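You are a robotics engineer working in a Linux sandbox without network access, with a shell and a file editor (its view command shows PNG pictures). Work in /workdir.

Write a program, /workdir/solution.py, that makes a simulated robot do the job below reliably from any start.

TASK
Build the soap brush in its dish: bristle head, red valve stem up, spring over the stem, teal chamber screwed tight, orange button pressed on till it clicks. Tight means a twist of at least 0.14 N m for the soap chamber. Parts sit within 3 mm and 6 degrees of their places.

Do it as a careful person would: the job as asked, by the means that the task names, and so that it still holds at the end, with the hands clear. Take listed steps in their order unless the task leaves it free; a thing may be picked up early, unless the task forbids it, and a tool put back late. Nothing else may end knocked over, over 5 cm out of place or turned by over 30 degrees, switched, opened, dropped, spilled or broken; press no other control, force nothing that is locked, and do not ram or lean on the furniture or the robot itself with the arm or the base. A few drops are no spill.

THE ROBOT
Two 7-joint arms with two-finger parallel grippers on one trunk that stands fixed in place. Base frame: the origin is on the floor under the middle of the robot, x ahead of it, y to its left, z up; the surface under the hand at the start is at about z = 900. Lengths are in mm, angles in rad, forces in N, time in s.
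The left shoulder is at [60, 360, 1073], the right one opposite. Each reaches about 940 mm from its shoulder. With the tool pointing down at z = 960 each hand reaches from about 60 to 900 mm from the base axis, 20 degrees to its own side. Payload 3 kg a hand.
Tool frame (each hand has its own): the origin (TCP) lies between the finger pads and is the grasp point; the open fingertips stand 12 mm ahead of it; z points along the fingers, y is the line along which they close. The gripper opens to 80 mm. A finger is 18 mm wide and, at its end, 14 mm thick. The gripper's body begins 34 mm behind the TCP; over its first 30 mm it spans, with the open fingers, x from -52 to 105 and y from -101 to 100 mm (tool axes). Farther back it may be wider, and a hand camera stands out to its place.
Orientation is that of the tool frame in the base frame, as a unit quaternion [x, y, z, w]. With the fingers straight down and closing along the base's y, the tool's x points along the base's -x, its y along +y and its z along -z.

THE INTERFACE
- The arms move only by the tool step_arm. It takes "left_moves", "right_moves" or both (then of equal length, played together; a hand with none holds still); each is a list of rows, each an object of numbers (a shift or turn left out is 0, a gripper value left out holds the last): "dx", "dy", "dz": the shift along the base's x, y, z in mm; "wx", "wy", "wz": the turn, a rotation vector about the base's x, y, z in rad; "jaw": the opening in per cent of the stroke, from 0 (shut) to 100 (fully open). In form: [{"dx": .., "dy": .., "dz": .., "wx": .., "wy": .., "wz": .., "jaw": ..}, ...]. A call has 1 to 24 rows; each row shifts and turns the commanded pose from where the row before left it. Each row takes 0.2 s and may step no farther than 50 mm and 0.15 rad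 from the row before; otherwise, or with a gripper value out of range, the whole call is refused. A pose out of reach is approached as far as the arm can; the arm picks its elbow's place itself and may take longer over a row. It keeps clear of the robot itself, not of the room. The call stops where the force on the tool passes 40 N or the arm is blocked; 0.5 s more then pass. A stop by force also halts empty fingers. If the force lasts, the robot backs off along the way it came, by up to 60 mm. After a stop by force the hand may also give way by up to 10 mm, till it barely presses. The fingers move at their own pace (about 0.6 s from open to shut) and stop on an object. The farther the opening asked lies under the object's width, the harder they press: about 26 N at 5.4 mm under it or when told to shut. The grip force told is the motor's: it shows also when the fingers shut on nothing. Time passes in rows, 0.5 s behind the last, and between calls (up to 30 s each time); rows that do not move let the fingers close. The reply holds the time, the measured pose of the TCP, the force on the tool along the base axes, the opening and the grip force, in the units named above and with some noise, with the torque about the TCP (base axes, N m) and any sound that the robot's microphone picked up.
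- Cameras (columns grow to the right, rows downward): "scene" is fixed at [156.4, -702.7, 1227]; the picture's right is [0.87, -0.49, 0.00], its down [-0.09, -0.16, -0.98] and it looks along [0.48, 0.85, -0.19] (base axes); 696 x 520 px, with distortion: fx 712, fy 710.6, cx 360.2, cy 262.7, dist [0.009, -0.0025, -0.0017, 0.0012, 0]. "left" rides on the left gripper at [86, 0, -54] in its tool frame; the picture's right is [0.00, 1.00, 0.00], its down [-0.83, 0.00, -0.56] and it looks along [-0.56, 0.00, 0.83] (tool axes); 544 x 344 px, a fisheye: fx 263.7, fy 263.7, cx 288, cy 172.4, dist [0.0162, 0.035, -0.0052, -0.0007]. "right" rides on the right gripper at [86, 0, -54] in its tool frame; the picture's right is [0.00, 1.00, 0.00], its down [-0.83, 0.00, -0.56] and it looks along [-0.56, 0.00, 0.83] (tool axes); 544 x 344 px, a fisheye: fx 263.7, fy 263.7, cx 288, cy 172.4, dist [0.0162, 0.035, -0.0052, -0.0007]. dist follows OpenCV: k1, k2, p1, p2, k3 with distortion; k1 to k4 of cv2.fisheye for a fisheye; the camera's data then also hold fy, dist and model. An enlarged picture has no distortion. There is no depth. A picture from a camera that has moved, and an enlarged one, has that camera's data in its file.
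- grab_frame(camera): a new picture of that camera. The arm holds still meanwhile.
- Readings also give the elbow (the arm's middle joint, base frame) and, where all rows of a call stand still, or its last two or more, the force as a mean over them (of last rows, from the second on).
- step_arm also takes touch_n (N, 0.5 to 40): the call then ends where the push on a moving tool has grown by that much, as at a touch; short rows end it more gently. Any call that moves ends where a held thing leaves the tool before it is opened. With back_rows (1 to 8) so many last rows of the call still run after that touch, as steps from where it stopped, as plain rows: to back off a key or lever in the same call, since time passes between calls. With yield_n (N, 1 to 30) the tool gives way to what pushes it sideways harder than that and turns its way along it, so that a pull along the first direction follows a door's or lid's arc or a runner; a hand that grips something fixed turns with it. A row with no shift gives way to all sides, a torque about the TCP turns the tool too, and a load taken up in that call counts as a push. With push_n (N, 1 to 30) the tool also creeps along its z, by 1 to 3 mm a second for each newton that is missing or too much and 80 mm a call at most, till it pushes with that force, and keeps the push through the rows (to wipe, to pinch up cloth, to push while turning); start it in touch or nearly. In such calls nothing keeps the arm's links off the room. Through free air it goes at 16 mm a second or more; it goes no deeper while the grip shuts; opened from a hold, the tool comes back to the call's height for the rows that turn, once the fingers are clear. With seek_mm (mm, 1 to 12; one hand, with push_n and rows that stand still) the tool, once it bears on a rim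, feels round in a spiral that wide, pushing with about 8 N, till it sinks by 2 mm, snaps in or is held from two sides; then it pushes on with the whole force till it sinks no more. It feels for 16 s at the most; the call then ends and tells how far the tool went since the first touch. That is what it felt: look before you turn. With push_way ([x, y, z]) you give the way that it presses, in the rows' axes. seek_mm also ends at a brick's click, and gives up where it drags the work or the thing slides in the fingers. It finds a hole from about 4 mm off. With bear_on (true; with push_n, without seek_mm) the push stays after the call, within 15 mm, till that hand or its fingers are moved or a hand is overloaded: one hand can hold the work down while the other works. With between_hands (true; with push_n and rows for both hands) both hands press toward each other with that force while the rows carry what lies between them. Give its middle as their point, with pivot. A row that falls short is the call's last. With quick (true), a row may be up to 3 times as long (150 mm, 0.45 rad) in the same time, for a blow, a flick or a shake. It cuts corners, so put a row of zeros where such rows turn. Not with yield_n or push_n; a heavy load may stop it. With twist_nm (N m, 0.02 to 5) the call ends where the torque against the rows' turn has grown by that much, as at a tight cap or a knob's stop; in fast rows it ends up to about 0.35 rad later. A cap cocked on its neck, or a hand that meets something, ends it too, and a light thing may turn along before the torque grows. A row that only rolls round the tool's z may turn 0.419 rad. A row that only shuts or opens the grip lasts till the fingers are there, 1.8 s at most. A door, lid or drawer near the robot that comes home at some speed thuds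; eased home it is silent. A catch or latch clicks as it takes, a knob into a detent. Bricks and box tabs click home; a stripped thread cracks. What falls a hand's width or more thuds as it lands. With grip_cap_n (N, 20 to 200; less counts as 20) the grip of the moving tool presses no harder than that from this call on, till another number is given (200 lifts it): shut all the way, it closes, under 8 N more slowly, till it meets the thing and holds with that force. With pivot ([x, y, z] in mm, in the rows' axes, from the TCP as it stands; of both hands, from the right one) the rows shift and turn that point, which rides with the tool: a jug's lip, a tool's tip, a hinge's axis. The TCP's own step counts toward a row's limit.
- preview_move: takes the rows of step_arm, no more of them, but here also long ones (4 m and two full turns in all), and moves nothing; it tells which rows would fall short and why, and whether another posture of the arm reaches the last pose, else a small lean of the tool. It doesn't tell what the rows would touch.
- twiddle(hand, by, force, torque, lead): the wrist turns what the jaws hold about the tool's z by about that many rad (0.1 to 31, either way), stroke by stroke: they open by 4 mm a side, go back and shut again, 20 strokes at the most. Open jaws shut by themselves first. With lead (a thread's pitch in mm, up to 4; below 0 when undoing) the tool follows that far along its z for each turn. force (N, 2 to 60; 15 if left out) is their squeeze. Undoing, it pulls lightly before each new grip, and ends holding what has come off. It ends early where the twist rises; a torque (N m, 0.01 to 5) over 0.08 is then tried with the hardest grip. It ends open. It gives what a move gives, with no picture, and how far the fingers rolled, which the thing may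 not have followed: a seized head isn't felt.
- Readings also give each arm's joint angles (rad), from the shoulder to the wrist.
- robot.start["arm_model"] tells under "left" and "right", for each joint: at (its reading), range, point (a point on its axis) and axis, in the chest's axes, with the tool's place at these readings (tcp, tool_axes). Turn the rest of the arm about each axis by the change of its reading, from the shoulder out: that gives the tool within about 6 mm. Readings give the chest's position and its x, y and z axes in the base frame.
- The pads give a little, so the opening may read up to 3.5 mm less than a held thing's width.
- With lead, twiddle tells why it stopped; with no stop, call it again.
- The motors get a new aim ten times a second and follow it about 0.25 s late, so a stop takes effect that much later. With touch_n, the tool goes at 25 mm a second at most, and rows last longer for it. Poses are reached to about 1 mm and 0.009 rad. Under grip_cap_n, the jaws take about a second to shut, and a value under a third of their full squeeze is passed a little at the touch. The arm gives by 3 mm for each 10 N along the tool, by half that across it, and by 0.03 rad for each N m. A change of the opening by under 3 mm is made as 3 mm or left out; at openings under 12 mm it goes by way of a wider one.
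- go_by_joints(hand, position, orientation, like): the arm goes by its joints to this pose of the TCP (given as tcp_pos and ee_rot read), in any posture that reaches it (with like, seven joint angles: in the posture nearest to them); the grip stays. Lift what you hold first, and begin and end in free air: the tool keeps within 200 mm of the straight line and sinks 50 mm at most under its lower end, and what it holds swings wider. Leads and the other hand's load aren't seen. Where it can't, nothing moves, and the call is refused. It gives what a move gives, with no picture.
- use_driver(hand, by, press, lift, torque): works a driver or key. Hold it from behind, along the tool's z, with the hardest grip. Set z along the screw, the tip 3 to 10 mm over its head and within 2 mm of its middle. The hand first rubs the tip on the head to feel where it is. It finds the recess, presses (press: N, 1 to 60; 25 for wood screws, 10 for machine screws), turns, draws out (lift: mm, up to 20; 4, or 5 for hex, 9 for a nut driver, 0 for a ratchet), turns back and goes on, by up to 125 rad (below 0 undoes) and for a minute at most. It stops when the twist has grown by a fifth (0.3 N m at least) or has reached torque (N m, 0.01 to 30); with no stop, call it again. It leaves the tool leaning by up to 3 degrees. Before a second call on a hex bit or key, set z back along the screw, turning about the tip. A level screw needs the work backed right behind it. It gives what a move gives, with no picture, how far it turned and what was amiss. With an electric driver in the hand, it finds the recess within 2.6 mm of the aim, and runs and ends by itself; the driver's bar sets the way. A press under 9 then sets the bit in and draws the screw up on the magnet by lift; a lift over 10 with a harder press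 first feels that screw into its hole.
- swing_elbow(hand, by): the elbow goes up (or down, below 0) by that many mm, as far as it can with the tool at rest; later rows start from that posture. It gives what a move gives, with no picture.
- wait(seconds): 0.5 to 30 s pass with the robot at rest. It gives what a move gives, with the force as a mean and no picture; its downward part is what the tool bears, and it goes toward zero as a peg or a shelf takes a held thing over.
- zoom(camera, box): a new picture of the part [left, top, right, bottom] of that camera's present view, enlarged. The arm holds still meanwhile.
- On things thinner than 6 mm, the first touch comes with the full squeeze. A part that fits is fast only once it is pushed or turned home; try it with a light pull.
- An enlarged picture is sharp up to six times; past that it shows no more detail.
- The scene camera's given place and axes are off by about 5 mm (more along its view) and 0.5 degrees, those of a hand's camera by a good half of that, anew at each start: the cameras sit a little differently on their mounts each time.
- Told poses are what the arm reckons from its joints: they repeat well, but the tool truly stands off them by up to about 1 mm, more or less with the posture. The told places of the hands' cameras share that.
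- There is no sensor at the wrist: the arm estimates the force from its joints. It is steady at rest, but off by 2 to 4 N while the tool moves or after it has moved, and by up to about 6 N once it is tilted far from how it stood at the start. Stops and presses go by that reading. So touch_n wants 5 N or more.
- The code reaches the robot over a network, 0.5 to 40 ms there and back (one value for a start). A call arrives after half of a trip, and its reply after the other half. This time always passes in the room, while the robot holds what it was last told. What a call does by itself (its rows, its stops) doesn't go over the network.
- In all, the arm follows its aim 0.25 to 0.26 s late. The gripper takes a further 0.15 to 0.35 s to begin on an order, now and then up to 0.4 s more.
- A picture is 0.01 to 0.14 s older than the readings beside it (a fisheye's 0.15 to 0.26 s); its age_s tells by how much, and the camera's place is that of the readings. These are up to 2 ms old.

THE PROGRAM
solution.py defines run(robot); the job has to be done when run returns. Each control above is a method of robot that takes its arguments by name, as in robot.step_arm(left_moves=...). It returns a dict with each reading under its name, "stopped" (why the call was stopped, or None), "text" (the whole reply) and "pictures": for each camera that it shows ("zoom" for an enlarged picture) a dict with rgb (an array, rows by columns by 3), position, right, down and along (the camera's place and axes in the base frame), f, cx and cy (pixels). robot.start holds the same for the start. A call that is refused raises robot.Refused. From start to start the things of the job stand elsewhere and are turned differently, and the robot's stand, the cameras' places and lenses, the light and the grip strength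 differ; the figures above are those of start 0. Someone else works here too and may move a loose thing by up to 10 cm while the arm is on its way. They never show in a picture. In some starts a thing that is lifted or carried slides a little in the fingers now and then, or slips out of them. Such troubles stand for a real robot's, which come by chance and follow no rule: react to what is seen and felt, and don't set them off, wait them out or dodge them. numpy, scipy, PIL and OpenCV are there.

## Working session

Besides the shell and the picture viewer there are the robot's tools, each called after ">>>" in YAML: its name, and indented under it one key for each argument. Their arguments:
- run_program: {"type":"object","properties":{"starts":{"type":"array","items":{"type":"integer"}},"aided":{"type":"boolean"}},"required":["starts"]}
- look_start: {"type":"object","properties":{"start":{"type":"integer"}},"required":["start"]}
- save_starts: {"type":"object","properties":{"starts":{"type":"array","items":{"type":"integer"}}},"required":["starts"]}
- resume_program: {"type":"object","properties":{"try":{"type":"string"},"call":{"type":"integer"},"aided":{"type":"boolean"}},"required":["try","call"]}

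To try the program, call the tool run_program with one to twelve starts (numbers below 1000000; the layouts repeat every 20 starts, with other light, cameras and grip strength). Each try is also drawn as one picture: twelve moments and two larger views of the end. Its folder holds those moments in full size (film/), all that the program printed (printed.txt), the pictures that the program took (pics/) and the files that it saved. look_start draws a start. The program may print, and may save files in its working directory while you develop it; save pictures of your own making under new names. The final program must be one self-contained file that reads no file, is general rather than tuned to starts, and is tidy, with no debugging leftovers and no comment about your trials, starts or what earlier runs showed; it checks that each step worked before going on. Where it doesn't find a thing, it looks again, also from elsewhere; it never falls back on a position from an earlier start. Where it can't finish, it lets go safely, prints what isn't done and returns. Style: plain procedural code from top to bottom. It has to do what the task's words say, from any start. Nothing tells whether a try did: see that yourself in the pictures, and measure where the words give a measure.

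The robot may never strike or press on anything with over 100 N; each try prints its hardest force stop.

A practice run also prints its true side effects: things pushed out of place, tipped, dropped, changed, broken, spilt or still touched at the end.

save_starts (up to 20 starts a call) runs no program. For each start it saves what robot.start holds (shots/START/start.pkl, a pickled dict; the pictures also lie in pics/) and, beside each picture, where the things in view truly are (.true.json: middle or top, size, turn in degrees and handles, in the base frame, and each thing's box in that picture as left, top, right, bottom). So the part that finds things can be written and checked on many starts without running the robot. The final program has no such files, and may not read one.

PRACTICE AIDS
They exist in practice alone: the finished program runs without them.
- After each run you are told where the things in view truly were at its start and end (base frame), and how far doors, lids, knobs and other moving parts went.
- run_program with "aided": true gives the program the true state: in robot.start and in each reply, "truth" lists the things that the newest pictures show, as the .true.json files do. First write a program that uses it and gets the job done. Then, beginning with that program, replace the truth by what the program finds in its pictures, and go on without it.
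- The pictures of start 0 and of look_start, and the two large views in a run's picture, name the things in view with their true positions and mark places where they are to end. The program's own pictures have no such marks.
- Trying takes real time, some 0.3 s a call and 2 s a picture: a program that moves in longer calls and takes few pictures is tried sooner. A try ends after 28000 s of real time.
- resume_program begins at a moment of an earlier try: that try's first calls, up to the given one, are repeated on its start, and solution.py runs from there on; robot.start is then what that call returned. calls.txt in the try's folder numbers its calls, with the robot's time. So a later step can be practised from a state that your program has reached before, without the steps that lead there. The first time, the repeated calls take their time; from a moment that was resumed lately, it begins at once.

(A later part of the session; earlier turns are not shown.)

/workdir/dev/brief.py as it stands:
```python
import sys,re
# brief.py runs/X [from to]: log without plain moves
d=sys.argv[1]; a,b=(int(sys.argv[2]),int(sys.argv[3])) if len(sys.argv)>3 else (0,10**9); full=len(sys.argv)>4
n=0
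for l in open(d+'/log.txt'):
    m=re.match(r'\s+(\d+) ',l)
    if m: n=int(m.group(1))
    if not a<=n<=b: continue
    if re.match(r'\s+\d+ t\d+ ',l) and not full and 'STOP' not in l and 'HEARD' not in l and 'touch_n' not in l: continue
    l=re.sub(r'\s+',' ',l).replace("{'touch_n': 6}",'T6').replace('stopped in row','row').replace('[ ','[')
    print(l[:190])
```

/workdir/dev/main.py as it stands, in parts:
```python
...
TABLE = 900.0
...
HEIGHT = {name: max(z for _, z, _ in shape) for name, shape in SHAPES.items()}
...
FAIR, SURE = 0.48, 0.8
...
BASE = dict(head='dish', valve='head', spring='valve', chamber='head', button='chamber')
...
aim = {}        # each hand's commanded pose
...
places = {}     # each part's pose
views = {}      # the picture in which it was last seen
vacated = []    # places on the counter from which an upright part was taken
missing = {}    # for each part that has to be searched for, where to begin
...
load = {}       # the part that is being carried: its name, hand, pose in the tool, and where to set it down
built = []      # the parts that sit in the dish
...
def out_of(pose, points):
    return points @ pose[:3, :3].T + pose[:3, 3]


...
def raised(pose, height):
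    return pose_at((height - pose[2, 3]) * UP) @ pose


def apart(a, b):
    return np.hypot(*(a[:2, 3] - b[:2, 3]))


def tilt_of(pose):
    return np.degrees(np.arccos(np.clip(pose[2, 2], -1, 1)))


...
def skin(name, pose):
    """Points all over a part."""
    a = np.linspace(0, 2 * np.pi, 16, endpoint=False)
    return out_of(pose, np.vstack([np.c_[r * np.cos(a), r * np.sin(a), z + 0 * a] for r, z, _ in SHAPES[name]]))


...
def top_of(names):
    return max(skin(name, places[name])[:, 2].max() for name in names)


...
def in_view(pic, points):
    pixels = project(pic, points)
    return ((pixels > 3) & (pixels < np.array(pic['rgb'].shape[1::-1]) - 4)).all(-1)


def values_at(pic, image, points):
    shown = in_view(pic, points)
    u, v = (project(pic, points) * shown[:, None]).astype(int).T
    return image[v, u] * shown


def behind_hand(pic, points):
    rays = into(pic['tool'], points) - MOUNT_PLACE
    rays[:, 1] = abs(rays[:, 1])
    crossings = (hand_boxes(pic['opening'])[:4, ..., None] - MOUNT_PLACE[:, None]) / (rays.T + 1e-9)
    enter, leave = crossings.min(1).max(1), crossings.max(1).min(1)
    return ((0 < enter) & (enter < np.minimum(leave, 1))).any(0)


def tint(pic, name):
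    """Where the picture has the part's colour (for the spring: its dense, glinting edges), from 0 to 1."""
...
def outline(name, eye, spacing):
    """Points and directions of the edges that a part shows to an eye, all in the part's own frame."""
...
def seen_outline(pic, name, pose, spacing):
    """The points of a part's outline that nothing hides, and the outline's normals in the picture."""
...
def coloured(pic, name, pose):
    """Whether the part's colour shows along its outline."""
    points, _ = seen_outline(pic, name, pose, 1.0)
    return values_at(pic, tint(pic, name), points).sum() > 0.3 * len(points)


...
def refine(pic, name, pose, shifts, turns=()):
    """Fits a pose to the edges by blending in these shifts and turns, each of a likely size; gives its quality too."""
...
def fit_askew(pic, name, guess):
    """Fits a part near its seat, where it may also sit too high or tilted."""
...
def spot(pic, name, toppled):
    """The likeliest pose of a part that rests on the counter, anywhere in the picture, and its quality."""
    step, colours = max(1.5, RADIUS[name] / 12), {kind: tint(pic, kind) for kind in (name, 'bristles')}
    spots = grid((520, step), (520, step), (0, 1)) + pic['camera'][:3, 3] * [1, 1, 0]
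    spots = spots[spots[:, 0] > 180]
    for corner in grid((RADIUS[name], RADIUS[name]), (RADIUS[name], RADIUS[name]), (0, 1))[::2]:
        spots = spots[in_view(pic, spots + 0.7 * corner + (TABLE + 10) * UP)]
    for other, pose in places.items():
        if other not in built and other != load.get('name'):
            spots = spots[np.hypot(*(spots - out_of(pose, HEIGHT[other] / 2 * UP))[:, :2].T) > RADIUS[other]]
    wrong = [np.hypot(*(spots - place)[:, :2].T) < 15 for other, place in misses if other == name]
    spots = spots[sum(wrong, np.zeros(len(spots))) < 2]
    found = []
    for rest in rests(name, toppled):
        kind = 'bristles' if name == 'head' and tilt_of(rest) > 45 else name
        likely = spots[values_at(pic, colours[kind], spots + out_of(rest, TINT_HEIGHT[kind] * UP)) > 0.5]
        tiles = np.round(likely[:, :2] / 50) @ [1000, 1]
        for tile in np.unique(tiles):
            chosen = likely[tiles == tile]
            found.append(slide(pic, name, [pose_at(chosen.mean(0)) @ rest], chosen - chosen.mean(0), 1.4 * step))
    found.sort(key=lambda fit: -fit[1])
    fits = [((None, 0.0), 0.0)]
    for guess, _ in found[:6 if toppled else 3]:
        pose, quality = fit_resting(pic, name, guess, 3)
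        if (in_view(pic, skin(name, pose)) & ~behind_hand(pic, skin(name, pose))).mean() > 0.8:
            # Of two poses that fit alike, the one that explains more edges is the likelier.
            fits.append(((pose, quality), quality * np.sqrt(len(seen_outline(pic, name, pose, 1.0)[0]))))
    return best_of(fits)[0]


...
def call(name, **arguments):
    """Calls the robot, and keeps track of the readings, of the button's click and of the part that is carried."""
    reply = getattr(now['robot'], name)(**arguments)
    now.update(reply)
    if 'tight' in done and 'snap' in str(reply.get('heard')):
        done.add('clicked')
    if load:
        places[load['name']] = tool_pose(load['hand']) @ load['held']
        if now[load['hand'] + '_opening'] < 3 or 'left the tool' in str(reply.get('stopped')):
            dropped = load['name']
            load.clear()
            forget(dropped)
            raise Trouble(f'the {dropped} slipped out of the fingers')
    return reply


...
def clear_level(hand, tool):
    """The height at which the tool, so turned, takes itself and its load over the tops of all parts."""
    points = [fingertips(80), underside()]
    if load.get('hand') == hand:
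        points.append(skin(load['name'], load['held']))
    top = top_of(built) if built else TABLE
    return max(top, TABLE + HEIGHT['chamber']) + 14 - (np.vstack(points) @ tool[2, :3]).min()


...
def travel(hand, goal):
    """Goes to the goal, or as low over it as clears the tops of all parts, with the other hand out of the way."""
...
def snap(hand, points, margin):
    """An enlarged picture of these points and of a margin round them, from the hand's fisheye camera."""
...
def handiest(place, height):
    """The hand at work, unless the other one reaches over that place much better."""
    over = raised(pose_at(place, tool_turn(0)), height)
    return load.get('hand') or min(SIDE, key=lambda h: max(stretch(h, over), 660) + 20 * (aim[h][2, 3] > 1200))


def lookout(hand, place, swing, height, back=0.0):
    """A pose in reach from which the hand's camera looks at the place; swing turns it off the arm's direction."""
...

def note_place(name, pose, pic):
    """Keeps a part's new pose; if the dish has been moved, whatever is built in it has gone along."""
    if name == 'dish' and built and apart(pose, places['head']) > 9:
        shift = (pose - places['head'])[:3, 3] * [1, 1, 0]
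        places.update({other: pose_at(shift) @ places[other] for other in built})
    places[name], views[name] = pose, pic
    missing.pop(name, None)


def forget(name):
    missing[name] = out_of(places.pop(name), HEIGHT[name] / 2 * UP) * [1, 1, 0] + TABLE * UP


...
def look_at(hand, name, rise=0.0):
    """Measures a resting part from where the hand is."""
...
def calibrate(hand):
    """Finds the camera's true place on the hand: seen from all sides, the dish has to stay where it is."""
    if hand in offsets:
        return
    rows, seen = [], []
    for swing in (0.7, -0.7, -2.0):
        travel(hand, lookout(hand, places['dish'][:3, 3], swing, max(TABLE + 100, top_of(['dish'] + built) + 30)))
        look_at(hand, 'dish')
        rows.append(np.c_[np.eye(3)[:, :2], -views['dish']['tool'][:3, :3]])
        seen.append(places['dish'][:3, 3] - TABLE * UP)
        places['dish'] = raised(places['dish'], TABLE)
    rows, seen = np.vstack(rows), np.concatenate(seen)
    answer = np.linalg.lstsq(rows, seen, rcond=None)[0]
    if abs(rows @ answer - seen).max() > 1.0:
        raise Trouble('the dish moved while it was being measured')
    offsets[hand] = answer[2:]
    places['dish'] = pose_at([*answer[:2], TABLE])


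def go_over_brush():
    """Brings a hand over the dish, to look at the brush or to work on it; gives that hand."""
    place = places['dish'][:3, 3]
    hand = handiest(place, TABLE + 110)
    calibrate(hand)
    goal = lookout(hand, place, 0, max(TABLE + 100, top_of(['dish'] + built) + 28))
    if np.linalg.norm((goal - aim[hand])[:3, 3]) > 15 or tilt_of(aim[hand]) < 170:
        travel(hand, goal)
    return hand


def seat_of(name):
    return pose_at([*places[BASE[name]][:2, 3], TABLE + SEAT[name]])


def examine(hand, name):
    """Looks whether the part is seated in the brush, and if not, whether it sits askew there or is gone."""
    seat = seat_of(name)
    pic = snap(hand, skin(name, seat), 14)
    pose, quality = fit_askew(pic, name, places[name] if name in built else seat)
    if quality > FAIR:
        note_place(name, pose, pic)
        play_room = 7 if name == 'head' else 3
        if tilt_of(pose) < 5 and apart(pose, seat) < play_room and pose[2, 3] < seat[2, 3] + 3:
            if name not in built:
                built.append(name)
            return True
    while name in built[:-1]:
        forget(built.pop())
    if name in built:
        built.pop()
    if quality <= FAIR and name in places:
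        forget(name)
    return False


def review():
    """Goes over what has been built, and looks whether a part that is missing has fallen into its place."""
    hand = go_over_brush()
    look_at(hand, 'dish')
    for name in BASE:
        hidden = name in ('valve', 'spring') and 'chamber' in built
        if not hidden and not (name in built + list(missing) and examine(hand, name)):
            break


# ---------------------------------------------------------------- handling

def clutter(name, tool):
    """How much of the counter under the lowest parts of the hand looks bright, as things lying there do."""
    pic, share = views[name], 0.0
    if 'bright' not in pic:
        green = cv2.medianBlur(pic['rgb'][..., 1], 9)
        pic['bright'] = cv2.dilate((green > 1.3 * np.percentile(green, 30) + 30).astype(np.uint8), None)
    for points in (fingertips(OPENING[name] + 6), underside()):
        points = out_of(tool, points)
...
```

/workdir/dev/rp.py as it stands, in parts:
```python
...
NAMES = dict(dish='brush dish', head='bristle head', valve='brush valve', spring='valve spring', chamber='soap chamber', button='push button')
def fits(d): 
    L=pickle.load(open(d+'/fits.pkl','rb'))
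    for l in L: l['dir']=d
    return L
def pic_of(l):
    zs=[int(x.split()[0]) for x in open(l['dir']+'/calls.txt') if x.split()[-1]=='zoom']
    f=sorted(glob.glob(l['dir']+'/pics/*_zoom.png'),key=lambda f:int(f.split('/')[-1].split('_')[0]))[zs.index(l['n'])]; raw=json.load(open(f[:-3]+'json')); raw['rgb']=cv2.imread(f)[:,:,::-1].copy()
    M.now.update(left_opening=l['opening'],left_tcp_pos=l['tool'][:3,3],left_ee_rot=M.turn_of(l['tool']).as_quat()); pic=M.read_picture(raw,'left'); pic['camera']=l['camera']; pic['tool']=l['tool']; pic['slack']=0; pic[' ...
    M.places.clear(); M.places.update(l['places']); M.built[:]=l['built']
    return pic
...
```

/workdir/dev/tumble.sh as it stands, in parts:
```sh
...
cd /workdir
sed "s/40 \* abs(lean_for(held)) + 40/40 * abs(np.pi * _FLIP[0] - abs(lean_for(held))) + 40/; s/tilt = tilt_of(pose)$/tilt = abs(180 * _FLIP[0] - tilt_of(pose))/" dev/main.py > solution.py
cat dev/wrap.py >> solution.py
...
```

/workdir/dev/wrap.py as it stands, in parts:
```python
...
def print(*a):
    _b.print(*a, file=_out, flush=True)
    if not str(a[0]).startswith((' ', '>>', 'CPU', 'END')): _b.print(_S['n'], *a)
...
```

```bash
cd /workdir && python3 dev/rp.py runs/042_start71 142 146 131 137 2>&1 | tail; python3 dev/brief.py runs/042_start71 162 245 full | cut -c1-250
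```

```text
 162 t284 l n13 [424. 23.8 1139.8] yaw-130 lean0.2 o79.9 F[1.2 1.9 -2.4] Tz0.02 
 176 t315 l n21 [372.3 0.6 1139.7] yaw19 lean0.2 o79.9 F[1.8 0.4 -1.2] Tz0.14 
 184 spot chamber q0.76 [574.3 -269.9 926.0 t90.0] true [419 18 939-991 t0] 4.7s 
 187 spot chamber q0.54 [807.3 -505.2 926.0 t90.0] true [419 18 939-991 t0] 5.2s 
 190 t372 l n12 [406.9 74.7 1139. ] yaw-61 lean0.2 o79.9 F[1.3 1.5 -0.7] Tz0.05 
 194 spot button q0.57 [432.1 -30.3 938.9 t90.0] true [419 18 986-1010 t0] 1.6s 
 201 spot button q0.52 [435.7 -45.1 920.0 t90.0] true [419 18 986-1010 t0] 2.0s 
 204 t425 l n20 [457.2 -17.2 1139.6] yaw-198 lean0.4 o79.9 F[0.6 2.5 -2. ] Tz0.14 
>> pick chamber 
 218 t476 l n24 [381.9 422. 1217.1] yaw-8 lean0.3 o79.9 F[1.2 0.8 0.1] Tz0.17 
 219 t477 l n3 [379. 440.5 1220.1] yaw-0 lean0.2 o79.9 F[1. -0.6 -0.8] Tz0.08 
 220 t482 r n19 [418.4 18.9 1012.8] yaw7 lean0.0 o79.9 F[-1.2 0.8 0.8] Tz0.07 
 221 fit_resting dish q1.09 [416.5 16.5 897.2 t0.0] true [419 18 900-916 t0] 0.4s 
 222 t485 r n13 [416.7 17.2 1012.4] yaw87 lean0.3 o79.9 F[-0.9 1.4 -1.4] Tz0.07 
 223 fit_resting dish q1.17 [419.6 14.9 896.8 t0.0] true [419 18 900-916 t0] 0.3s 
 224 t488 r n12 [419.4 15.1 1012.3] yaw161 lean0.1 o79.9 F[-1.1 0.2 -0.4] Tz-0.04 
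 225 fit_resting dish q1.13 [422.0 17.2 896.7 t0.0] true [419 18 900-916 t0] 0.4s 
 226 t493 r n17 [571.8 -271.7 1011. ] yaw45 lean22.0 o79.9 F[-0.4 1.2 0.5] Tz-0.06 
 227 t494 r n1 [571.9 -271.7 1011. ] yaw45 lean22.0 o71.9 F[-0.3 1.3 0.5] Tz-0.05 
 228 fit_resting chamber q0.06 [584.2 -262.9 926.0 t90.0] true [419 18 939-991 t0] 0.2s 
Trouble: the chamber is not where it was seen. 
>> free_hands 
>> review 
 229 t497 r n13 [419.1 17.9 1011.9] yaw46 lean0.3 o71.9 F[1.4 -0.2 0.8] Tz-0.05 
 230 fit_resting dish q0.80 [419.3 17.9 900.0 t0.0] true [419 18 900-916 t0] 0.2s 
 231 fit_askew head q0.13 [420.6 9.6 905.0 t0.0] true [392 60 898-985 t110] 2.7s 
>> search 
 232 t502 r n1 [419.1 17.7 1011.9] yaw46 lean0.3 o79.9 F[1.4 -0.2 0.8] Tz-0.04 
 233 t504 r n9 [370.4 -121.7 1140.3] yaw37 lean0.0 o79.9 F[-1.7 0.4 0.7] Tz0.04 
 236 spot head q0.58 [374.9 93.1 927.9 t90.0] true [392 60 898-985 t110] 2.9s 
 242 spot chamber q0.58 [730.7 -462.3 926.0 t90.0] true [377 92 886-971 t110] 2.0s 
 243 spot spring q0.57 [422.2 111.7 907.2 t90.2] true [366 115 900-924 t110] 10.4s 
```

View /tmp/a.png

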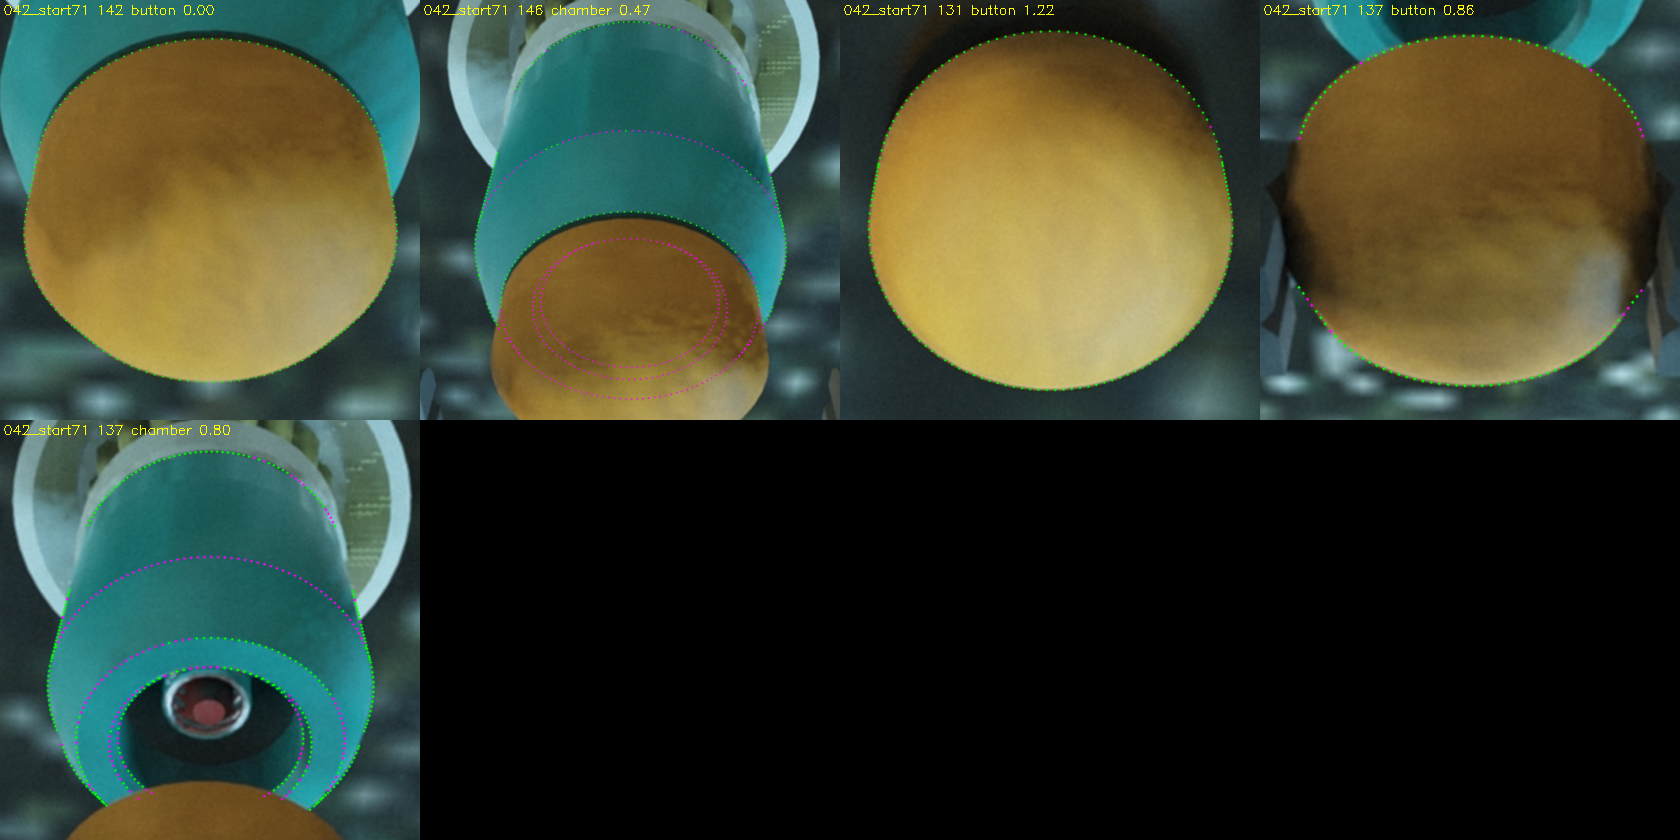

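```bash
cd /workdir
cat dev/wrap.py | head -90
cat > dev/colstat.py <<'E'
import sys; sys.path.insert(0,'dev')
from rp import *
from collections import defaultdict
S=defaultdict(list)
for d in sys.argv[1:]:
    try: L=fits(d)
    except Exception: continue
    for l in L:
        if l['f']!='fit_askew' or l['pose'] is None: continue
        name=l['name']; t=l['truth'].get(NAMES[name])
        mid=M.out_of(l['pose'],M.HEIGHT[name]/2*M.UP); e=np.linalg.norm(mid-t['centre']) if t else 99
        try: pic=pic_of(l)
        except Exception as ex: continue
        pts,_=M.seen_outline(pic,name,l['pose'],1.0)
        if not len(pts): continue
        T=M.tint(pic,name)
        q=M.refine(pic,name,l['pose'],np.eye(3)*0.1)[1]
        v=[M.values_at(pic,im,pts).mean() for im in (T,cv2.dilate(T,np.ones((9,9))),cv2.dilate(T,np.ones((15,15))))]
        S[name,e<5].append((*v,q,d[5:],l['n'],round(e)))
for k in sorted(S):
    a=np.array([x[:4] for x in S[k]])
    print(k,len(a),'\n  ',np.percentile(a,[0,5,50,95,100],axis=0).T.round(2).tolist())
    if not k[1]:
        for x in S[k]:
            if x[3]>0.4: print('    false',np.round(x[:4],2),x[4:])
E
python3 dev/colstat.py runs/03[1-9]_* runs/04[0-2]_* 2>&1 | tail -60
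```

```text
# ================= development logging =================
import time as _time, pickle as _pickle
np.set_printoptions(precision=1, suppress=True, linewidth=200)
_N = dict(dish='brush dish', head='bristle head', valve='brush valve', spring='valve spring', chamber='soap chamber', button='push button')
_T, _S, _LOG = {}, dict(n=0, last=''), []
def _tr(n):
    t = _T.get(_N[n])
    return f"[{t['centre'][0]:.0f} {t['centre'][1]:.0f} {t['foot_top_z'][0]:.0f}-{t['foot_top_z'][1]:.0f} t{t['tilt']}]" if t else '?'
import builtins as _b
_out = open('log.txt', 'w')
def print(*a):
    _b.print(*a, file=_out, flush=True)
    if not str(a[0]).startswith((' ', '>>', 'CPU', 'END')): _b.print(_S['n'], *a)
_call = call
def call(name, **kw):
    try: _call(name, **kw)
    finally: _S['n'] += 1; _note(name, kw, _S['r'])
    return _S['r']
class _Spy:
    def __init__(s, r): s.r = r; s.start = r.start; s.Refused = r.Refused
    def __getattr__(s, n):
        def f(**k):
            _S['r'] = getattr(s.r, n)(**k); return _S['r']
        return f
def _note(name, kw, r):
    if name == 'zoom':
        _T.update({t['name']: t for t in r.get('truth', [])})
        return r
    h = 'left' if 'left_moves' in kw or kw.get('hand') == 'left' else 'right'
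    rows = kw.get(h + '_moves', [])
    opts = {k: v for k, v in kw.items() if not k.endswith('moves')}
    tp = tool_pose(h)
    print(f"  {_S['n']:3d} t{r['clock']:.0f} {h[0]} n{len(rows)} {opts or ''} {np.array(r[h+'_tcp_pos'])} yaw{np.degrees(yaw_of(h, tp)):.0f} lean{180 - tilt_of(tp):.1f} o{r[h+'_opening']} F{np.array(r[h+'_ft_force'])} Tz{r[h+'_wrist_torque'][2]}",
          ('STOP ' + r['stopped'][:(24 if 'asked' in r['stopped'] else 300)]) if r['stopped'] else '', ('HEARD ' + str(r['heard'])) if r.get('heard') else '')
    return r
def _fitlog(f):
    def g(pic, name, *a, **k):
        if _S.get('in'): return f(pic, name, *a, **k)
        _S['in'] = 1
        t0 = _time.process_time(); before = {n: p.copy() for n, p in places.items()}
        out = f(pic, name, *a, **k); pose, q = out[:2]; _S['in'] = 0
        if pose is not None and (f.__name__ != 'spot' or q > 0.5):
            mid = out_of(pose, HEIGHT[name] / 2 * UP)
            extra = f"held {(np.linalg.inv(pic['tool']) @ pose)[:3, 3]} guess {(np.linalg.inv(pic['tool']) @ a[0])[:3, 3]}" if f.__name__ == 'fit_held' else ''
            print(f"  {_S['n']:3d}   {f.__name__} {name} q{q:.2f} [{mid[0]:.1f} {mid[1]:.1f} {pose[2, 3]:.1f} t{tilt_of(pose):.1f}] true {_tr(name)} {extra} {_time.process_time() - t0:.1f}s")
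        _LOG.append(dict(n=_S['n'], f=f.__name__, name=name, args=a, kw=k, pose=pose, q=q, places=before, built=list(built), camera=pic['camera'], tool=pic['tool'], opening=pic['opening'], holding=pic['holding'], truth=dict(_T)))
        return out
    return g
for _f in ('fit_near', 'fit_resting', 'fit_held', 'spot', 'fit_askew'):
    if _f in globals(): globals()[_f] = _fitlog(globals()[_f])
def _steplog(f):
    def g(*a, **k):
        print('>>', f.__name__, *[x for x in a if isinstance(x, (str, float))])
        out = f(*a, **k)
        if f.__name__ == 'calibrate': print('   offsets', offsets)
        return out
    g.__name__ = f.__name__
    return g
for _f in ('search', 'fetch', 'turn_over', 'pick', 'put', 'screw', 'centre', 'press', 'review', 'free_hands', 'lay_down'):
    if _f in globals(): globals()[_f] = _steplog(globals()[_f])
_run = run
def run(robot):
    try:
        _run(_Spy(robot))
    finally:
        _pickle.dump(_LOG, open('fits.pkl', 'wb'))
        print('CPU', _time.process_time(), done)
        print('END', ' '.join(n + _tr(n) for n in _N))
('button', np.False_) 18 
   [[0.0, 0.0, 0.0, 0.0, 0.0], [0.0, 0.0, 0.0, 0.0, 0.0], [0.0, 0.0, 0.0, 0.0, 0.01], [0.21, 0.24, 0.32, 0.49, 0.51]]
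    false [0.   0.   0.   0.42] ('033_start5', 460, 165)
    false [0.   0.   0.   0.51] ('034_start5', 264, 161)
    false [0.   0.   0.   0.47] ('035_start14', 265, 316)
    false [0.   0.   0.   0.49] ('042_start68', 135, 248)
('button', np.True_) 83 
   [[0.25, 0.34, 0.51, 0.69, 0.76], [0.67, 0.89, 0.99, 1.0, 1.0], [0.71, 0.92, 1.0, 1.0, 1.0], [0.95, 1.03, 1.16, 1.25, 1.27]]
('chamber', np.False_) 23 
   [[0.0, 0.0, 0.02, 0.37, 0.46], [0.0, 0.0, 0.05, 0.52, 0.6], [0.0, 0.0, 0.08, 0.59, 0.66], [0.05, 0.05, 0.09, 0.13, 0.21]]
('chamber', np.True_) 62 
   [[0.33, 0.78, 0.85, 0.9, 0.96], [0.52, 0.95, 0.99, 1.0, 1.0], [0.53, 0.97, 1.0, 1.0, 1.0], [0.48, 0.71, 1.01, 1.24, 1.28]]
('head', np.False_) 42 
   [[0.93, 0.96, 0.99, 1.0, 1.0], [0.97, 1.0, 1.0, 1.0, 1.0], [0.99, 1.0, 1.0, 1.0, 1.0], [0.05, 0.1, 0.19, 0.25, 0.25]]
('head', np.True_) 99 
   [[0.88, 0.89, 0.94, 0.98, 1.0], [0.97, 0.99, 1.0, 1.0, 1.0], [0.98, 0.99, 1.0, 1.0, 1.0], [0.8, 0.93, 1.12, 1.42, 1.47]]
('spring', np.False_) 10 
   [[0.1, 0.1, 0.15, 0.18, 0.18], [0.18, 0.19, 0.26, 0.3, 0.3], [0.26, 0.27, 0.36, 0.4, 0.4], [0.12, 0.12, 0.16, 0.24, 0.24]]
('spring', np.True_) 65 
   [[0.62, 0.75, 0.91, 0.96, 0.99], [0.84, 0.92, 0.99, 1.0, 1.0], [0.93, 0.96, 1.0, 1.0, 1.0], [0.83, 0.86, 1.04, 1.17, 1.2]]
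('valve', np.False_) 3 
   [[0.0, 0.0, 0.0, 0.0, 0.0], [0.0, 0.0, 0.0, 0.0, 0.0], [0.0, 0.0, 0.0, 0.0, 0.0], [0.39, 0.39, 0.41, 0.45, 0.46]]
    false [0.   0.   0.   0.46] ('035_start14', 112, 298)
    false [0.   0.   0.   0.41] ('035_start9', 86, 114)
('valve', np.True_) 76 
   [[0.41, 0.61, 0.73, 0.78, 0.83], [0.87, 0.93, 0.99, 1.0, 1.0], [0.96, 0.98, 1.0, 1.0, 1.0], [0.78, 0.83, 0.96, 1.21, 1.27]]
```

```bash
cd /workdir && python3 - <<'E'
s=open('dev/main.py').read()
def rep(a,b,n=1):
    global s
    assert s.count(a)==n,(s.count(a),a)
    s=s.replace(a,b)
rep('''    """Whether the part's colour shows along its outline."""
    points, _ = seen_outline(pic, name, pose, 1.0)
    return values_at(pic, tint(pic, name), points).sum() > 0.3 * len(points)
''','''    """Whether the part's colour shows beside its outline."""
    points, _ = seen_outline(pic, name, pose, 1.0)
    return values_at(pic, cv2.dilate(tint(pic, name), np.ones((9, 9))), points).sum() > 0.3 * len(points)
''')
rep('''vacated = []    # places''','''tops = []       # the heights to which parts at rest have reached
vacated = []    # places''')
rep('''    top = top_of(built) if built else TABLE
    return max(top, TABLE + HEIGHT['chamber']) + 14 - (np.vstack(points) @ tool[2, :3]).min()
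''','''    return max([TABLE + HEIGHT['chamber']] + tops) + 14 - (np.vstack(points) @ tool[2, :3]).min()
''')
rep('''def note_place(name, pose, pic):''','''def over_brush(hand, swing):
    return lookout(hand, places['dish'][:3, 3], swing, max(TABLE + 100, max(tops) + 28))


def note_place(name, pose, pic):''')
rep('''    places[name], views[name] = pose, pic
    missing.pop(name, None)
''','''    places[name], views[name] = pose, pic
    tops.append(top_of([name]))
    missing.pop(name, None)
''')
rep('''        travel(hand, lookout(hand, places['dish'][:3, 3], swing, max(TABLE + 100, top_of(['dish'] + built) + 30)))
''','''        travel(hand, over_brush(hand, swing))
''')
rep('''    place = places['dish'][:3, 3]
    hand = handiest(place, TABLE + 110)
    calibrate(hand)
    goal = lookout(hand, place, 0, max(TABLE + 100, top_of(['dish'] + built) + 28))
''','''    hand = handiest(places['dish'][:3, 3], TABLE + 110)
    calibrate(hand)
    goal = over_brush(hand, 0)
''')
a=s.index('def examine(hand, name):'); b=s.index('# ---------------------------------------------------------------- handling')
s=s[:a]+'''def examine(hand, name):
    """Looks, from up to three sides, whether the part is seated in the brush, sits askew there or is gone."""
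    seat = seat_of(name)
    for swing in (0, -1.4, 0.9):
        if swing:
            travel(hand, over_brush(hand, swing))
        pic = snap(hand, skin(name, seat), 14)
        pose, quality = fit_askew(pic, name, places[name] if name in built else seat)
        if quality > FAIR:
            note_place(name, pose, pic)
            if tilt_of(pose) < 5 and apart(pose, seat) < (7 if name == 'head' else 3) and pose[2, 3] < seat[2, 3] + 3:
                if name not in built:
                    built.append(name)
                return True
            break
    # Parts that are fastened to each other stay together, whether they are seen or not.
    if ('clicked' if name == 'button' else 'tight') not in done:
        while name in built[:-1]:
            forget(built.pop())
        if name in built:
            built.pop()
        if quality <= FAIR and name in places:
            forget(name)
    return False


def review():
    """Looks whether the next part, if it is missing, has fallen into its place, and goes over what has been built."""
    hand = go_over_brush()
    look_at(hand, 'dish')
    for name in list(BASE)[len(built):][:1]:
        if name in missing:
            examine(hand, name)
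    covered = 'chamber' in places and apart(places['chamber'], places['dish']) < 25
    for name in list(built):
        if not (covered and name in ('valve', 'spring')) and not examine(hand, name):
            break


'''+s[b:]
rep('''    load.clear()
    down = aim[hand]
    up = raised(down, max(top_of([name] + built), down[2, 3]) + 28)
''','''    load.clear()
    tops.append(top_of([name]))
    down = aim[hand]
    up = raised(down, max(top_of([name] + built), down[2, 3]) + 28)
''')
open('dev/main.py','w').write(s)
E
awk 'length>120' dev/main.py; python3 dev/rp.py runs/042_start71 184f 194f 242f; python3 dev/brief.py runs/042_start63 55 100 full | cut -c1-250; cat dev/drop.py
```

```text
 55 fit_held spring q0.92 [449.1 19.2 1005.2 t0.1] true [449 19 1005-1029 t0] held [0.1 0.1 20.5] guess [0.1 0. 20.9] 0.1s 
 55 fit_near valve q1.08 [448.3 19.0 939.0 t0.0] true [448 19 939-983 t0] 0.1s 
 56 t93 l n3 [448.1 18.5 1013.6] yaw-41 lean0.4 o14.0 F[0.4 0.8 2.1] Tz0.14 
 57 t96 l n14 T6 [448.6 17.8 977.3] yaw-41 lean0.3 o14.0 F[-1.6 1.1 6.9] Tz0.13 
 58 t98 l n1 [448.6 17.8 977.4] yaw-41 lean0.4 o24.1 F[-0.9 0. 0.5] Tz0.06 
 59 t99 l n4 [448.7 18.3 1009.4] yaw-41 lean0.3 o24.1 F[-1.9 -0.7 2.5] Tz0.05 
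 60 fit_askew spring q1.04 [448.5 17.8 957.0 t0.0] true [448 18 957-981 t0] 0.2s 
>> pick chamber 
 61 t101 l n6 [512.3 -60. 1008. ] yaw-13 lean0.3 o24.1 F[-2.2 -0.3 1.6] Tz0.14 
 62 t103 l n1 [512.4 -59.9 1008. ] yaw-13 lean0.3 o72.0 F[-2.1 -0.3 1.6] Tz0.13 
 63 fit_resting chamber q1.19 [514.8 -61.8 900.0 t0.0] true [514 -62 900-952 t0] 0.1s 
 64 t104 l n3 [514.3 -62.1 1008.8] yaw-13 lean0.3 o72.0 F[-2.6 0.2 2.3] Tz0.01 
 65 t108 l n16 T6 [514.2 -61.8 928.4] yaw-13 lean0.3 o72.0 F[-1.2 -1.2 1.9] Tz0.26 
 66 t110 l n1 [514.8 -62.1 928.9] yaw-13 lean0.3 o51.8 F[-1.3 -0.9 1.8] Tz0.24 
>> put chamber 
 67 t111 l n6 [514.5 -61.4 1026.4] yaw-13 lean0.4 o41.8 F[-1.8 -0.5 1.6] Tz0.08 STOP row 6 (left hand): the held thing left the tool; the commanded pose is now the measured one 
Trouble: the chamber slipped out of the fingers. 
>> free_hands 
>> review 
 68 t113 l n6 [448. 20. 1010.8] yaw-41 lean0.1 o0.0 F[1. 1.1 2.4] Tz0.12 
 69 fit_resting dish q1.13 [447.9 19.9 900.0 t0.0] true [448 20 900-916 t0] 0.1s 
 70 fit_askew head q0.97 [448.2 19.5 905.0 t0.0] true [448 19 905-951 t0] 0.1s 
 71 fit_askew valve q0.93 [448.7 19.0 939.0 t0.0] true [448 19 939-983 t0] 0.1s 
 72 fit_askew spring q1.14 [448.5 18.2 957.0 t0.0] true [448 18 957-981 t0] 0.2s 
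 73 fit_askew chamber q0.00 [450.4 16.9 937.4 t17.0] true [515 -60 900-952 t0] 2.5s 
>> search 
 74 t118 l n1 [448. 19.8 1010.8] yaw-41 lean0.1 o79.9 F[1.1 1. 2.5] Tz0.11 
 75 t119 l n7 [433.7 13.4 1139.8] yaw-43 lean0.1 o79.9 F[0. 0.5 -1.1] Tz0.02 
 76 spot chamber q1.07 [514.8 -59.4 900.0 t0.0] true [515 -60 900-952 t0] 3.7s 
>> pick chamber 
 77 t126 l n8 [515. -59.2 1009.3] yaw-13 lean0.3 o79.9 F[-0.4 1.4 1.3] Tz0.12 
 78 t127 l n1 [515. -59.2 1009.2] yaw-13 lean0.3 o72.0 F[-0.4 1.5 1.3] Tz0.11 
 79 fit_resting chamber q1.19 [515.1 -59.8 900.0 t0.0] true [515 -60 900-952 t0] 0.1s 
 80 t129 l n3 [514.7 -60. 1009.1] yaw-13 lean0.3 o72.0 F[-0.2 1.8 1.2] Tz0.05 
 81 t133 l n17 T6 [515.1 -60.1 928.4] yaw-13 lean0.3 o72.0 F[-2. 1.2 1.9] Tz0.09 
 82 t134 l n1 [515. -60. 928.5] yaw-13 lean0.3 o50.8 F[-2. 2.1 1.6] Tz0.2 
>> put chamber 
 83 t136 l n6 [514.6 -59.7 1025.7] yaw-13 lean0.3 o50.8 F[-1.3 -0.5 0.7] Tz-0.02 
 84 t138 l n6 [448.3 19.2 1033.3] yaw-41 lean0.2 o50.8 F[-1.8 -1.1 0.8] Tz0.07 
 85 fit_held chamber q0.89 [448.4 19.2 1004.9 t0.1] true [448 19 1005-1057 t0] held [-0.2 0.1 28.4] guess [-0.2 0. 28.5] 0.1s 
 85 fit_near head q0.87 [448.1 19.1 905.0 t0.0] true [448 19 905-951 t0] 0.2s 
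 86 t139 l n3 [447.5 18.4 1021.9] yaw-41 lean0.1 o50.8 F[-1.1 0.1 1.6] Tz0.14 
 87 t143 l n18 T6 [448.2 18.7 973.5] yaw-41 lean0.2 o50.8 F[-2. 0.1 5.1] Tz0.18 
 88 t145 l n1 [448.2 18.7 973.6] yaw-41 lean0.2 o72.0 F[-0.9 -0.4 0.9] Tz0.17 
 89 t146 l n4 [448.2 19. 1024.8] yaw-41 lean0.3 o72.0 F[-0.1 -1.3 1.5] Tz0.02 
 91 fit_askew chamber q0.98 [448.3 18.8 945.0 t0.0] true [448 19 945-997 t0] 0.1s 
>> screw 
 92 fit_resting chamber q1.01 [448.3 18.9 945.1 t0.0] true [448 19 945-997 t0] 0.2s 
 93 t150 l n13 [448.1 19. 1022.5] yaw46 lean0.2 o72.0 F[-1.2 -2.4 1.3] Tz0.16 
 94 t152 l n10 T6 [448.4 19.2 973.9] yaw46 lean0.2 o72.0 F[-3.8 -0.2 1.8] Tz0.2 
 95 t154 l n1 [448.4 19.3 973.9] yaw46 lean0.2 o51.1 F[-3.8 -0.2 1.7] Tz0.17 
 96 t159 l n23 {'push_n': 10} [447.5 18.8 971.7] yaw-206 lean0.4 o51.1 F[-1. 1. 10.5] Tz0.14 
 97 t160 l n5 {'push_n': 1} [448.5 18.6 972.5] yaw-206 lean0.2 o51.1 F[-0.9 0.2 2.1] Tz0.27 
 98 t162 l n1 [448.6 18.5 972.5] yaw-206 lean0.2 o72.0 F[-1. 0.1 2.1] Tz0.27 
 99 t167 l n24 [448.3 18.5 972.8] yaw-18 lean0.3 o72.0 F[-0.1 1.7 0.5] Tz0.04 
 100 t169 l n10 [448.7 19.6 973. ] yaw45 lean0.3 o72.0 F[-0.3 -0.8 2.2] Tz0.02 


# ---- dev harness: lets go of chosen parts on the way, tilted, as if they had slipped
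import zlib as _zlib
_DROPS = __DROPS__
class _Dropper:
    def __init__(s, r):
        s.r, s.start, s.Refused = r, r.start, r.Refused
        s.rng = np.random.default_rng(_zlib.crc32(r.start['pictures']['scene']['rgb'].tobytes()) + __SEED__)
        s.plan = {n: s.rng.uniform(0.05, 0.9) for n in _DROPS}
    def __getattr__(s, n): return getattr(s.r, n)
    def step_arm(s, **k):
        name = load.get('name'); key = str(load.get('hand')) + '_moves'
        if name in s.plan and key in k and 'touch_n' not in k:
            rows = k[key]; length = sum(np.hypot(r.get('dx', 0), r.get('dy', 0)) for r in rows)
            if length > 25:
                cut = max(1, int(s.plan.pop(name) * (len(rows) - 2)))
                r = s.r.step_arm(**{key: [dict(r) for r in rows[:cut]] + [dict(dz=25), {}]})
                y = Rot.from_quat(r[load['hand'] + '_ee_rot']).apply([0, 1, 0]) * s.rng.uniform(0.5, 0.8) / 8
                turn = lambda w: dict(wx=float(w[0]), wy=float(w[1]), wz=float(w[2]))
                s.r.step_arm(**{key: [turn(y)] * 8 + [{}]})
                s.r.step_arm(**{key: [dict(jaw=min((GRIP_WIDTH[name] + 14) / 0.8, 100))]})
                s.r.step_arm(**{key: [turn(-y)] * 8 + [{}]})
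                r = s.r.step_arm(**{key: [dict(jaw=0)]}); _S['n'] += 4
                r['stopped'] = 'DROP'
                return r
        return s.r.step_arm(**k)
_run2 = run
def run(robot): _run2(_Dropper(robot))
```

View /tmp/a.png

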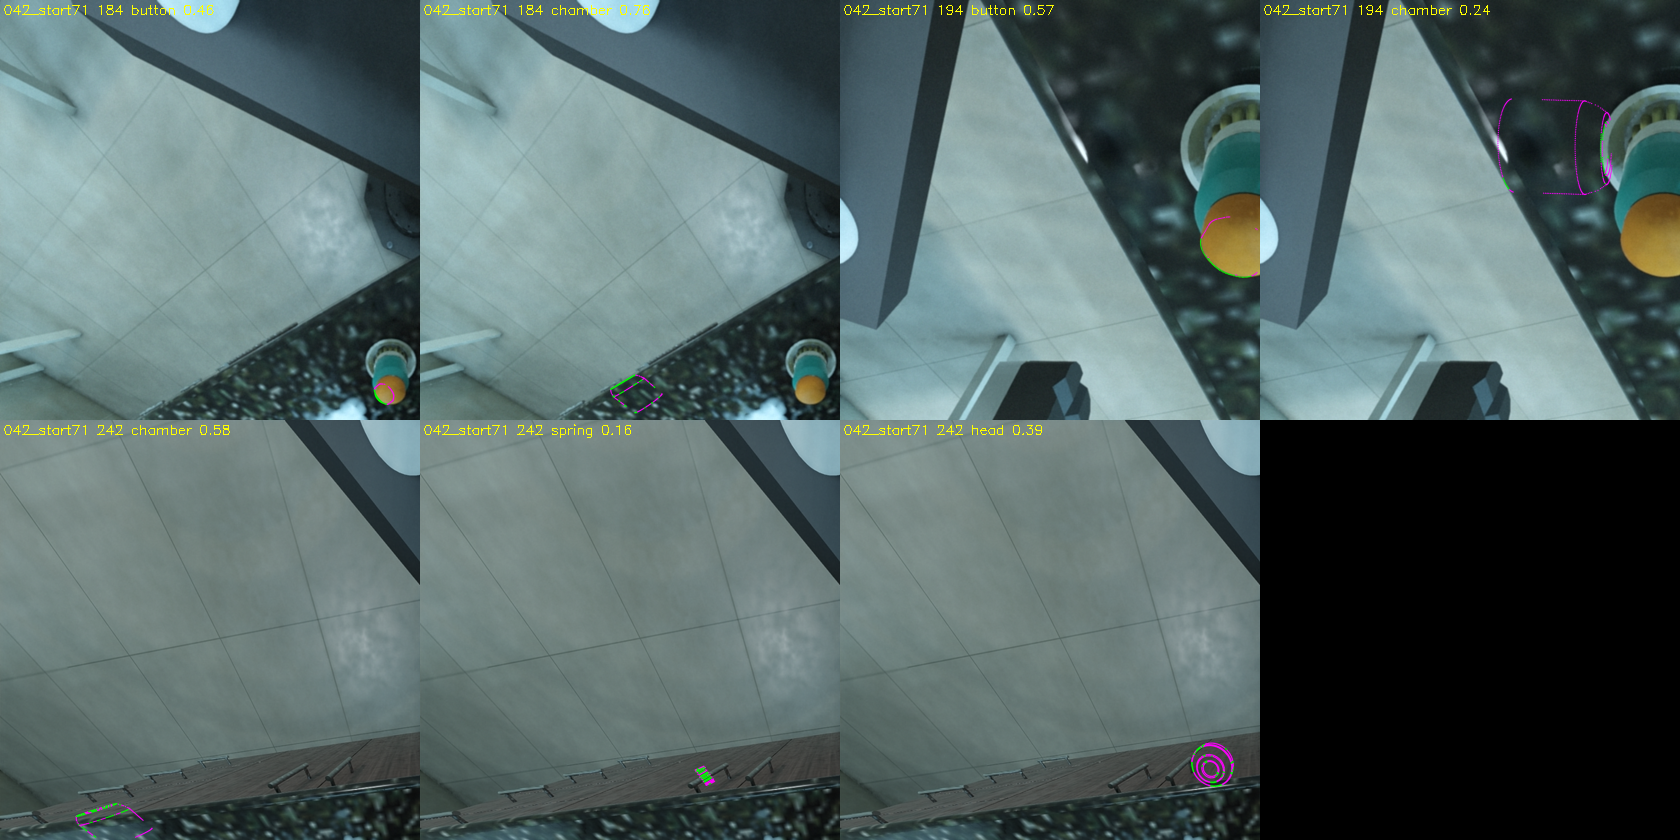

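```bash
cd /workdir && cat > dev/colstat2.py <<'E'
import sys; sys.path.insert(0,'dev')
from rp import *
from collections import defaultdict
S=defaultdict(list)
for d in sys.argv[1:]:
    try: L=fits(d)
    except Exception: continue
    for l in L:
        if l['f']!='spot' or l['pose'] is None or l['q']<0.5: continue
        name=l['name']; t=l['truth'].get(NAMES[name])
        mid=M.out_of(l['pose'],M.HEIGHT[name]/2*M.UP); e=np.linalg.norm(mid-t['centre']) if t else 99
        try: pic=pic_of(l)
        except Exception as ex: continue
        pts,_=M.seen_outline(pic,name,l['pose'],1.0)
        if not len(pts): continue
        v=M.values_at(pic,cv2.dilate(M.tint(pic,name),np.ones((9,9))),pts).mean()
        S[name,bool(e<25)].append((v,l['q'],d[5:],l['n'],round(e),round(M.tilt_of(l['pose']))))
for k in sorted(S):
    a=np.array([x[:2] for x in S[k]])
    print(k,len(a),np.percentile(a,[0,5,50,95,100],axis=0).T.round(2).tolist())
    for x in S[k]:
        if (x[0]<0.5) if k[1] else (x[0]>0.3 and x[1]>0.55): print('    ',np.round(x[:2],2),x[2:])
E
python3 dev/colstat2.py runs/03[4-9]_* runs/04[0-2]_* 2>&1 | tail -70
```

```text
('button', False) 2 [[1.0, 1.0, 1.0, 1.0, 1.0], [0.52, 0.53, 0.55, 0.57, 0.57]]
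     [1.   0.57] ('042_start71', 194, 77, 90)
('button', True) 50 [[0.72, 0.73, 1.0, 1.0, 1.0], [0.87, 0.93, 1.18, 1.28, 1.29]]
('chamber', False) 3 [[0.08, 0.08, 0.12, 0.13, 0.14], [0.54, 0.54, 0.58, 0.74, 0.76]]
('chamber', True) 53 [[0.53, 0.87, 1.0, 1.0, 1.0], [0.61, 0.75, 1.0, 1.21, 1.3]]
('dish', True) 67 [[1.0, 1.0, 1.0, 1.0, 1.0], [0.56, 0.62, 0.82, 1.1, 1.26]]
('head', False) 26 [[0.15, 0.57, 0.86, 0.97, 1.0], [0.51, 0.51, 0.55, 0.65, 0.84]]
     [0.79 0.84] ('034_start14', 88, 340, 180)
     [1.   0.67] ('035_start18', 46, 327, 129)
     [0.77 0.57] ('035_start18', 84, 436, 129)
     [0.7  0.57] ('035_start18', 123, 1098, 129)
     [0.69 0.56] ('035_start18', 307, 1098, 129)
     [0.88 0.56] ('035_start18', 339, 1090, 129)
     [0.84 0.59] ('035_start18', 400, 1089, 129)
     [0.86 0.57] ('035_start18', 461, 1089, 129)
     [0.97 0.58] ('035_start18', 462, 1050, 129)
     [0.63 0.62] ('036_start18', 9, 332, 0)
     [0.62 0.56] ('041_start58', 9, 331, 0)
('head', True) 61 [[0.99, 1.0, 1.0, 1.0, 1.0], [0.69, 0.8, 1.05, 1.72, 1.75]]
('spring', False) 8 [[0.94, 0.95, 0.99, 1.0, 1.0], [0.53, 0.53, 0.57, 0.68, 0.68]]
     [1.   0.57] ('036_start38', 10, 457, 0)
     [0.96 0.66] ('037_start48', 10, 322, 0)
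     [1.   0.57] ('042_start71', 243, 56, 90)
     [1.   0.68] ('042_start71', 257, 187, 90)
     [0.99 0.61] ('042_start71', 276, 42, 89)
('spring', True) 50 [[0.98, 1.0, 1.0, 1.0, 1.0], [0.73, 0.92, 1.17, 1.31, 1.34]]
('valve', True) 47 [[0.94, 0.99, 1.0, 1.0, 1.0], [0.73, 0.8, 1.11, 1.23, 1.27]]
```

```bash
cd /workdir && python3 - <<'E'
s=open('dev/main.py').read()
a='''        if (in_view(pic, skin(name, pose)) & ~behind_hand(pic, skin(name, pose))).mean() > 0.8:
'''
b='''        shown = in_view(pic, skin(name, pose)) & ~behind_hand(pic, skin(name, pose))
        if shown.mean() > 0.8 and coloured(pic, name, pose):
'''
assert s.count(a)==1
open('dev/main.py','w').write(s.replace(a,b))
E
python3 dev/rp.py runs/034_start14 88f:head runs/036_start18 9f:head runs/041_start58 9f:head runs/037_start48 10f:spring runs/036_start38 10f:spring runs/035_start18 46f:head
```

```text
(no output)
```

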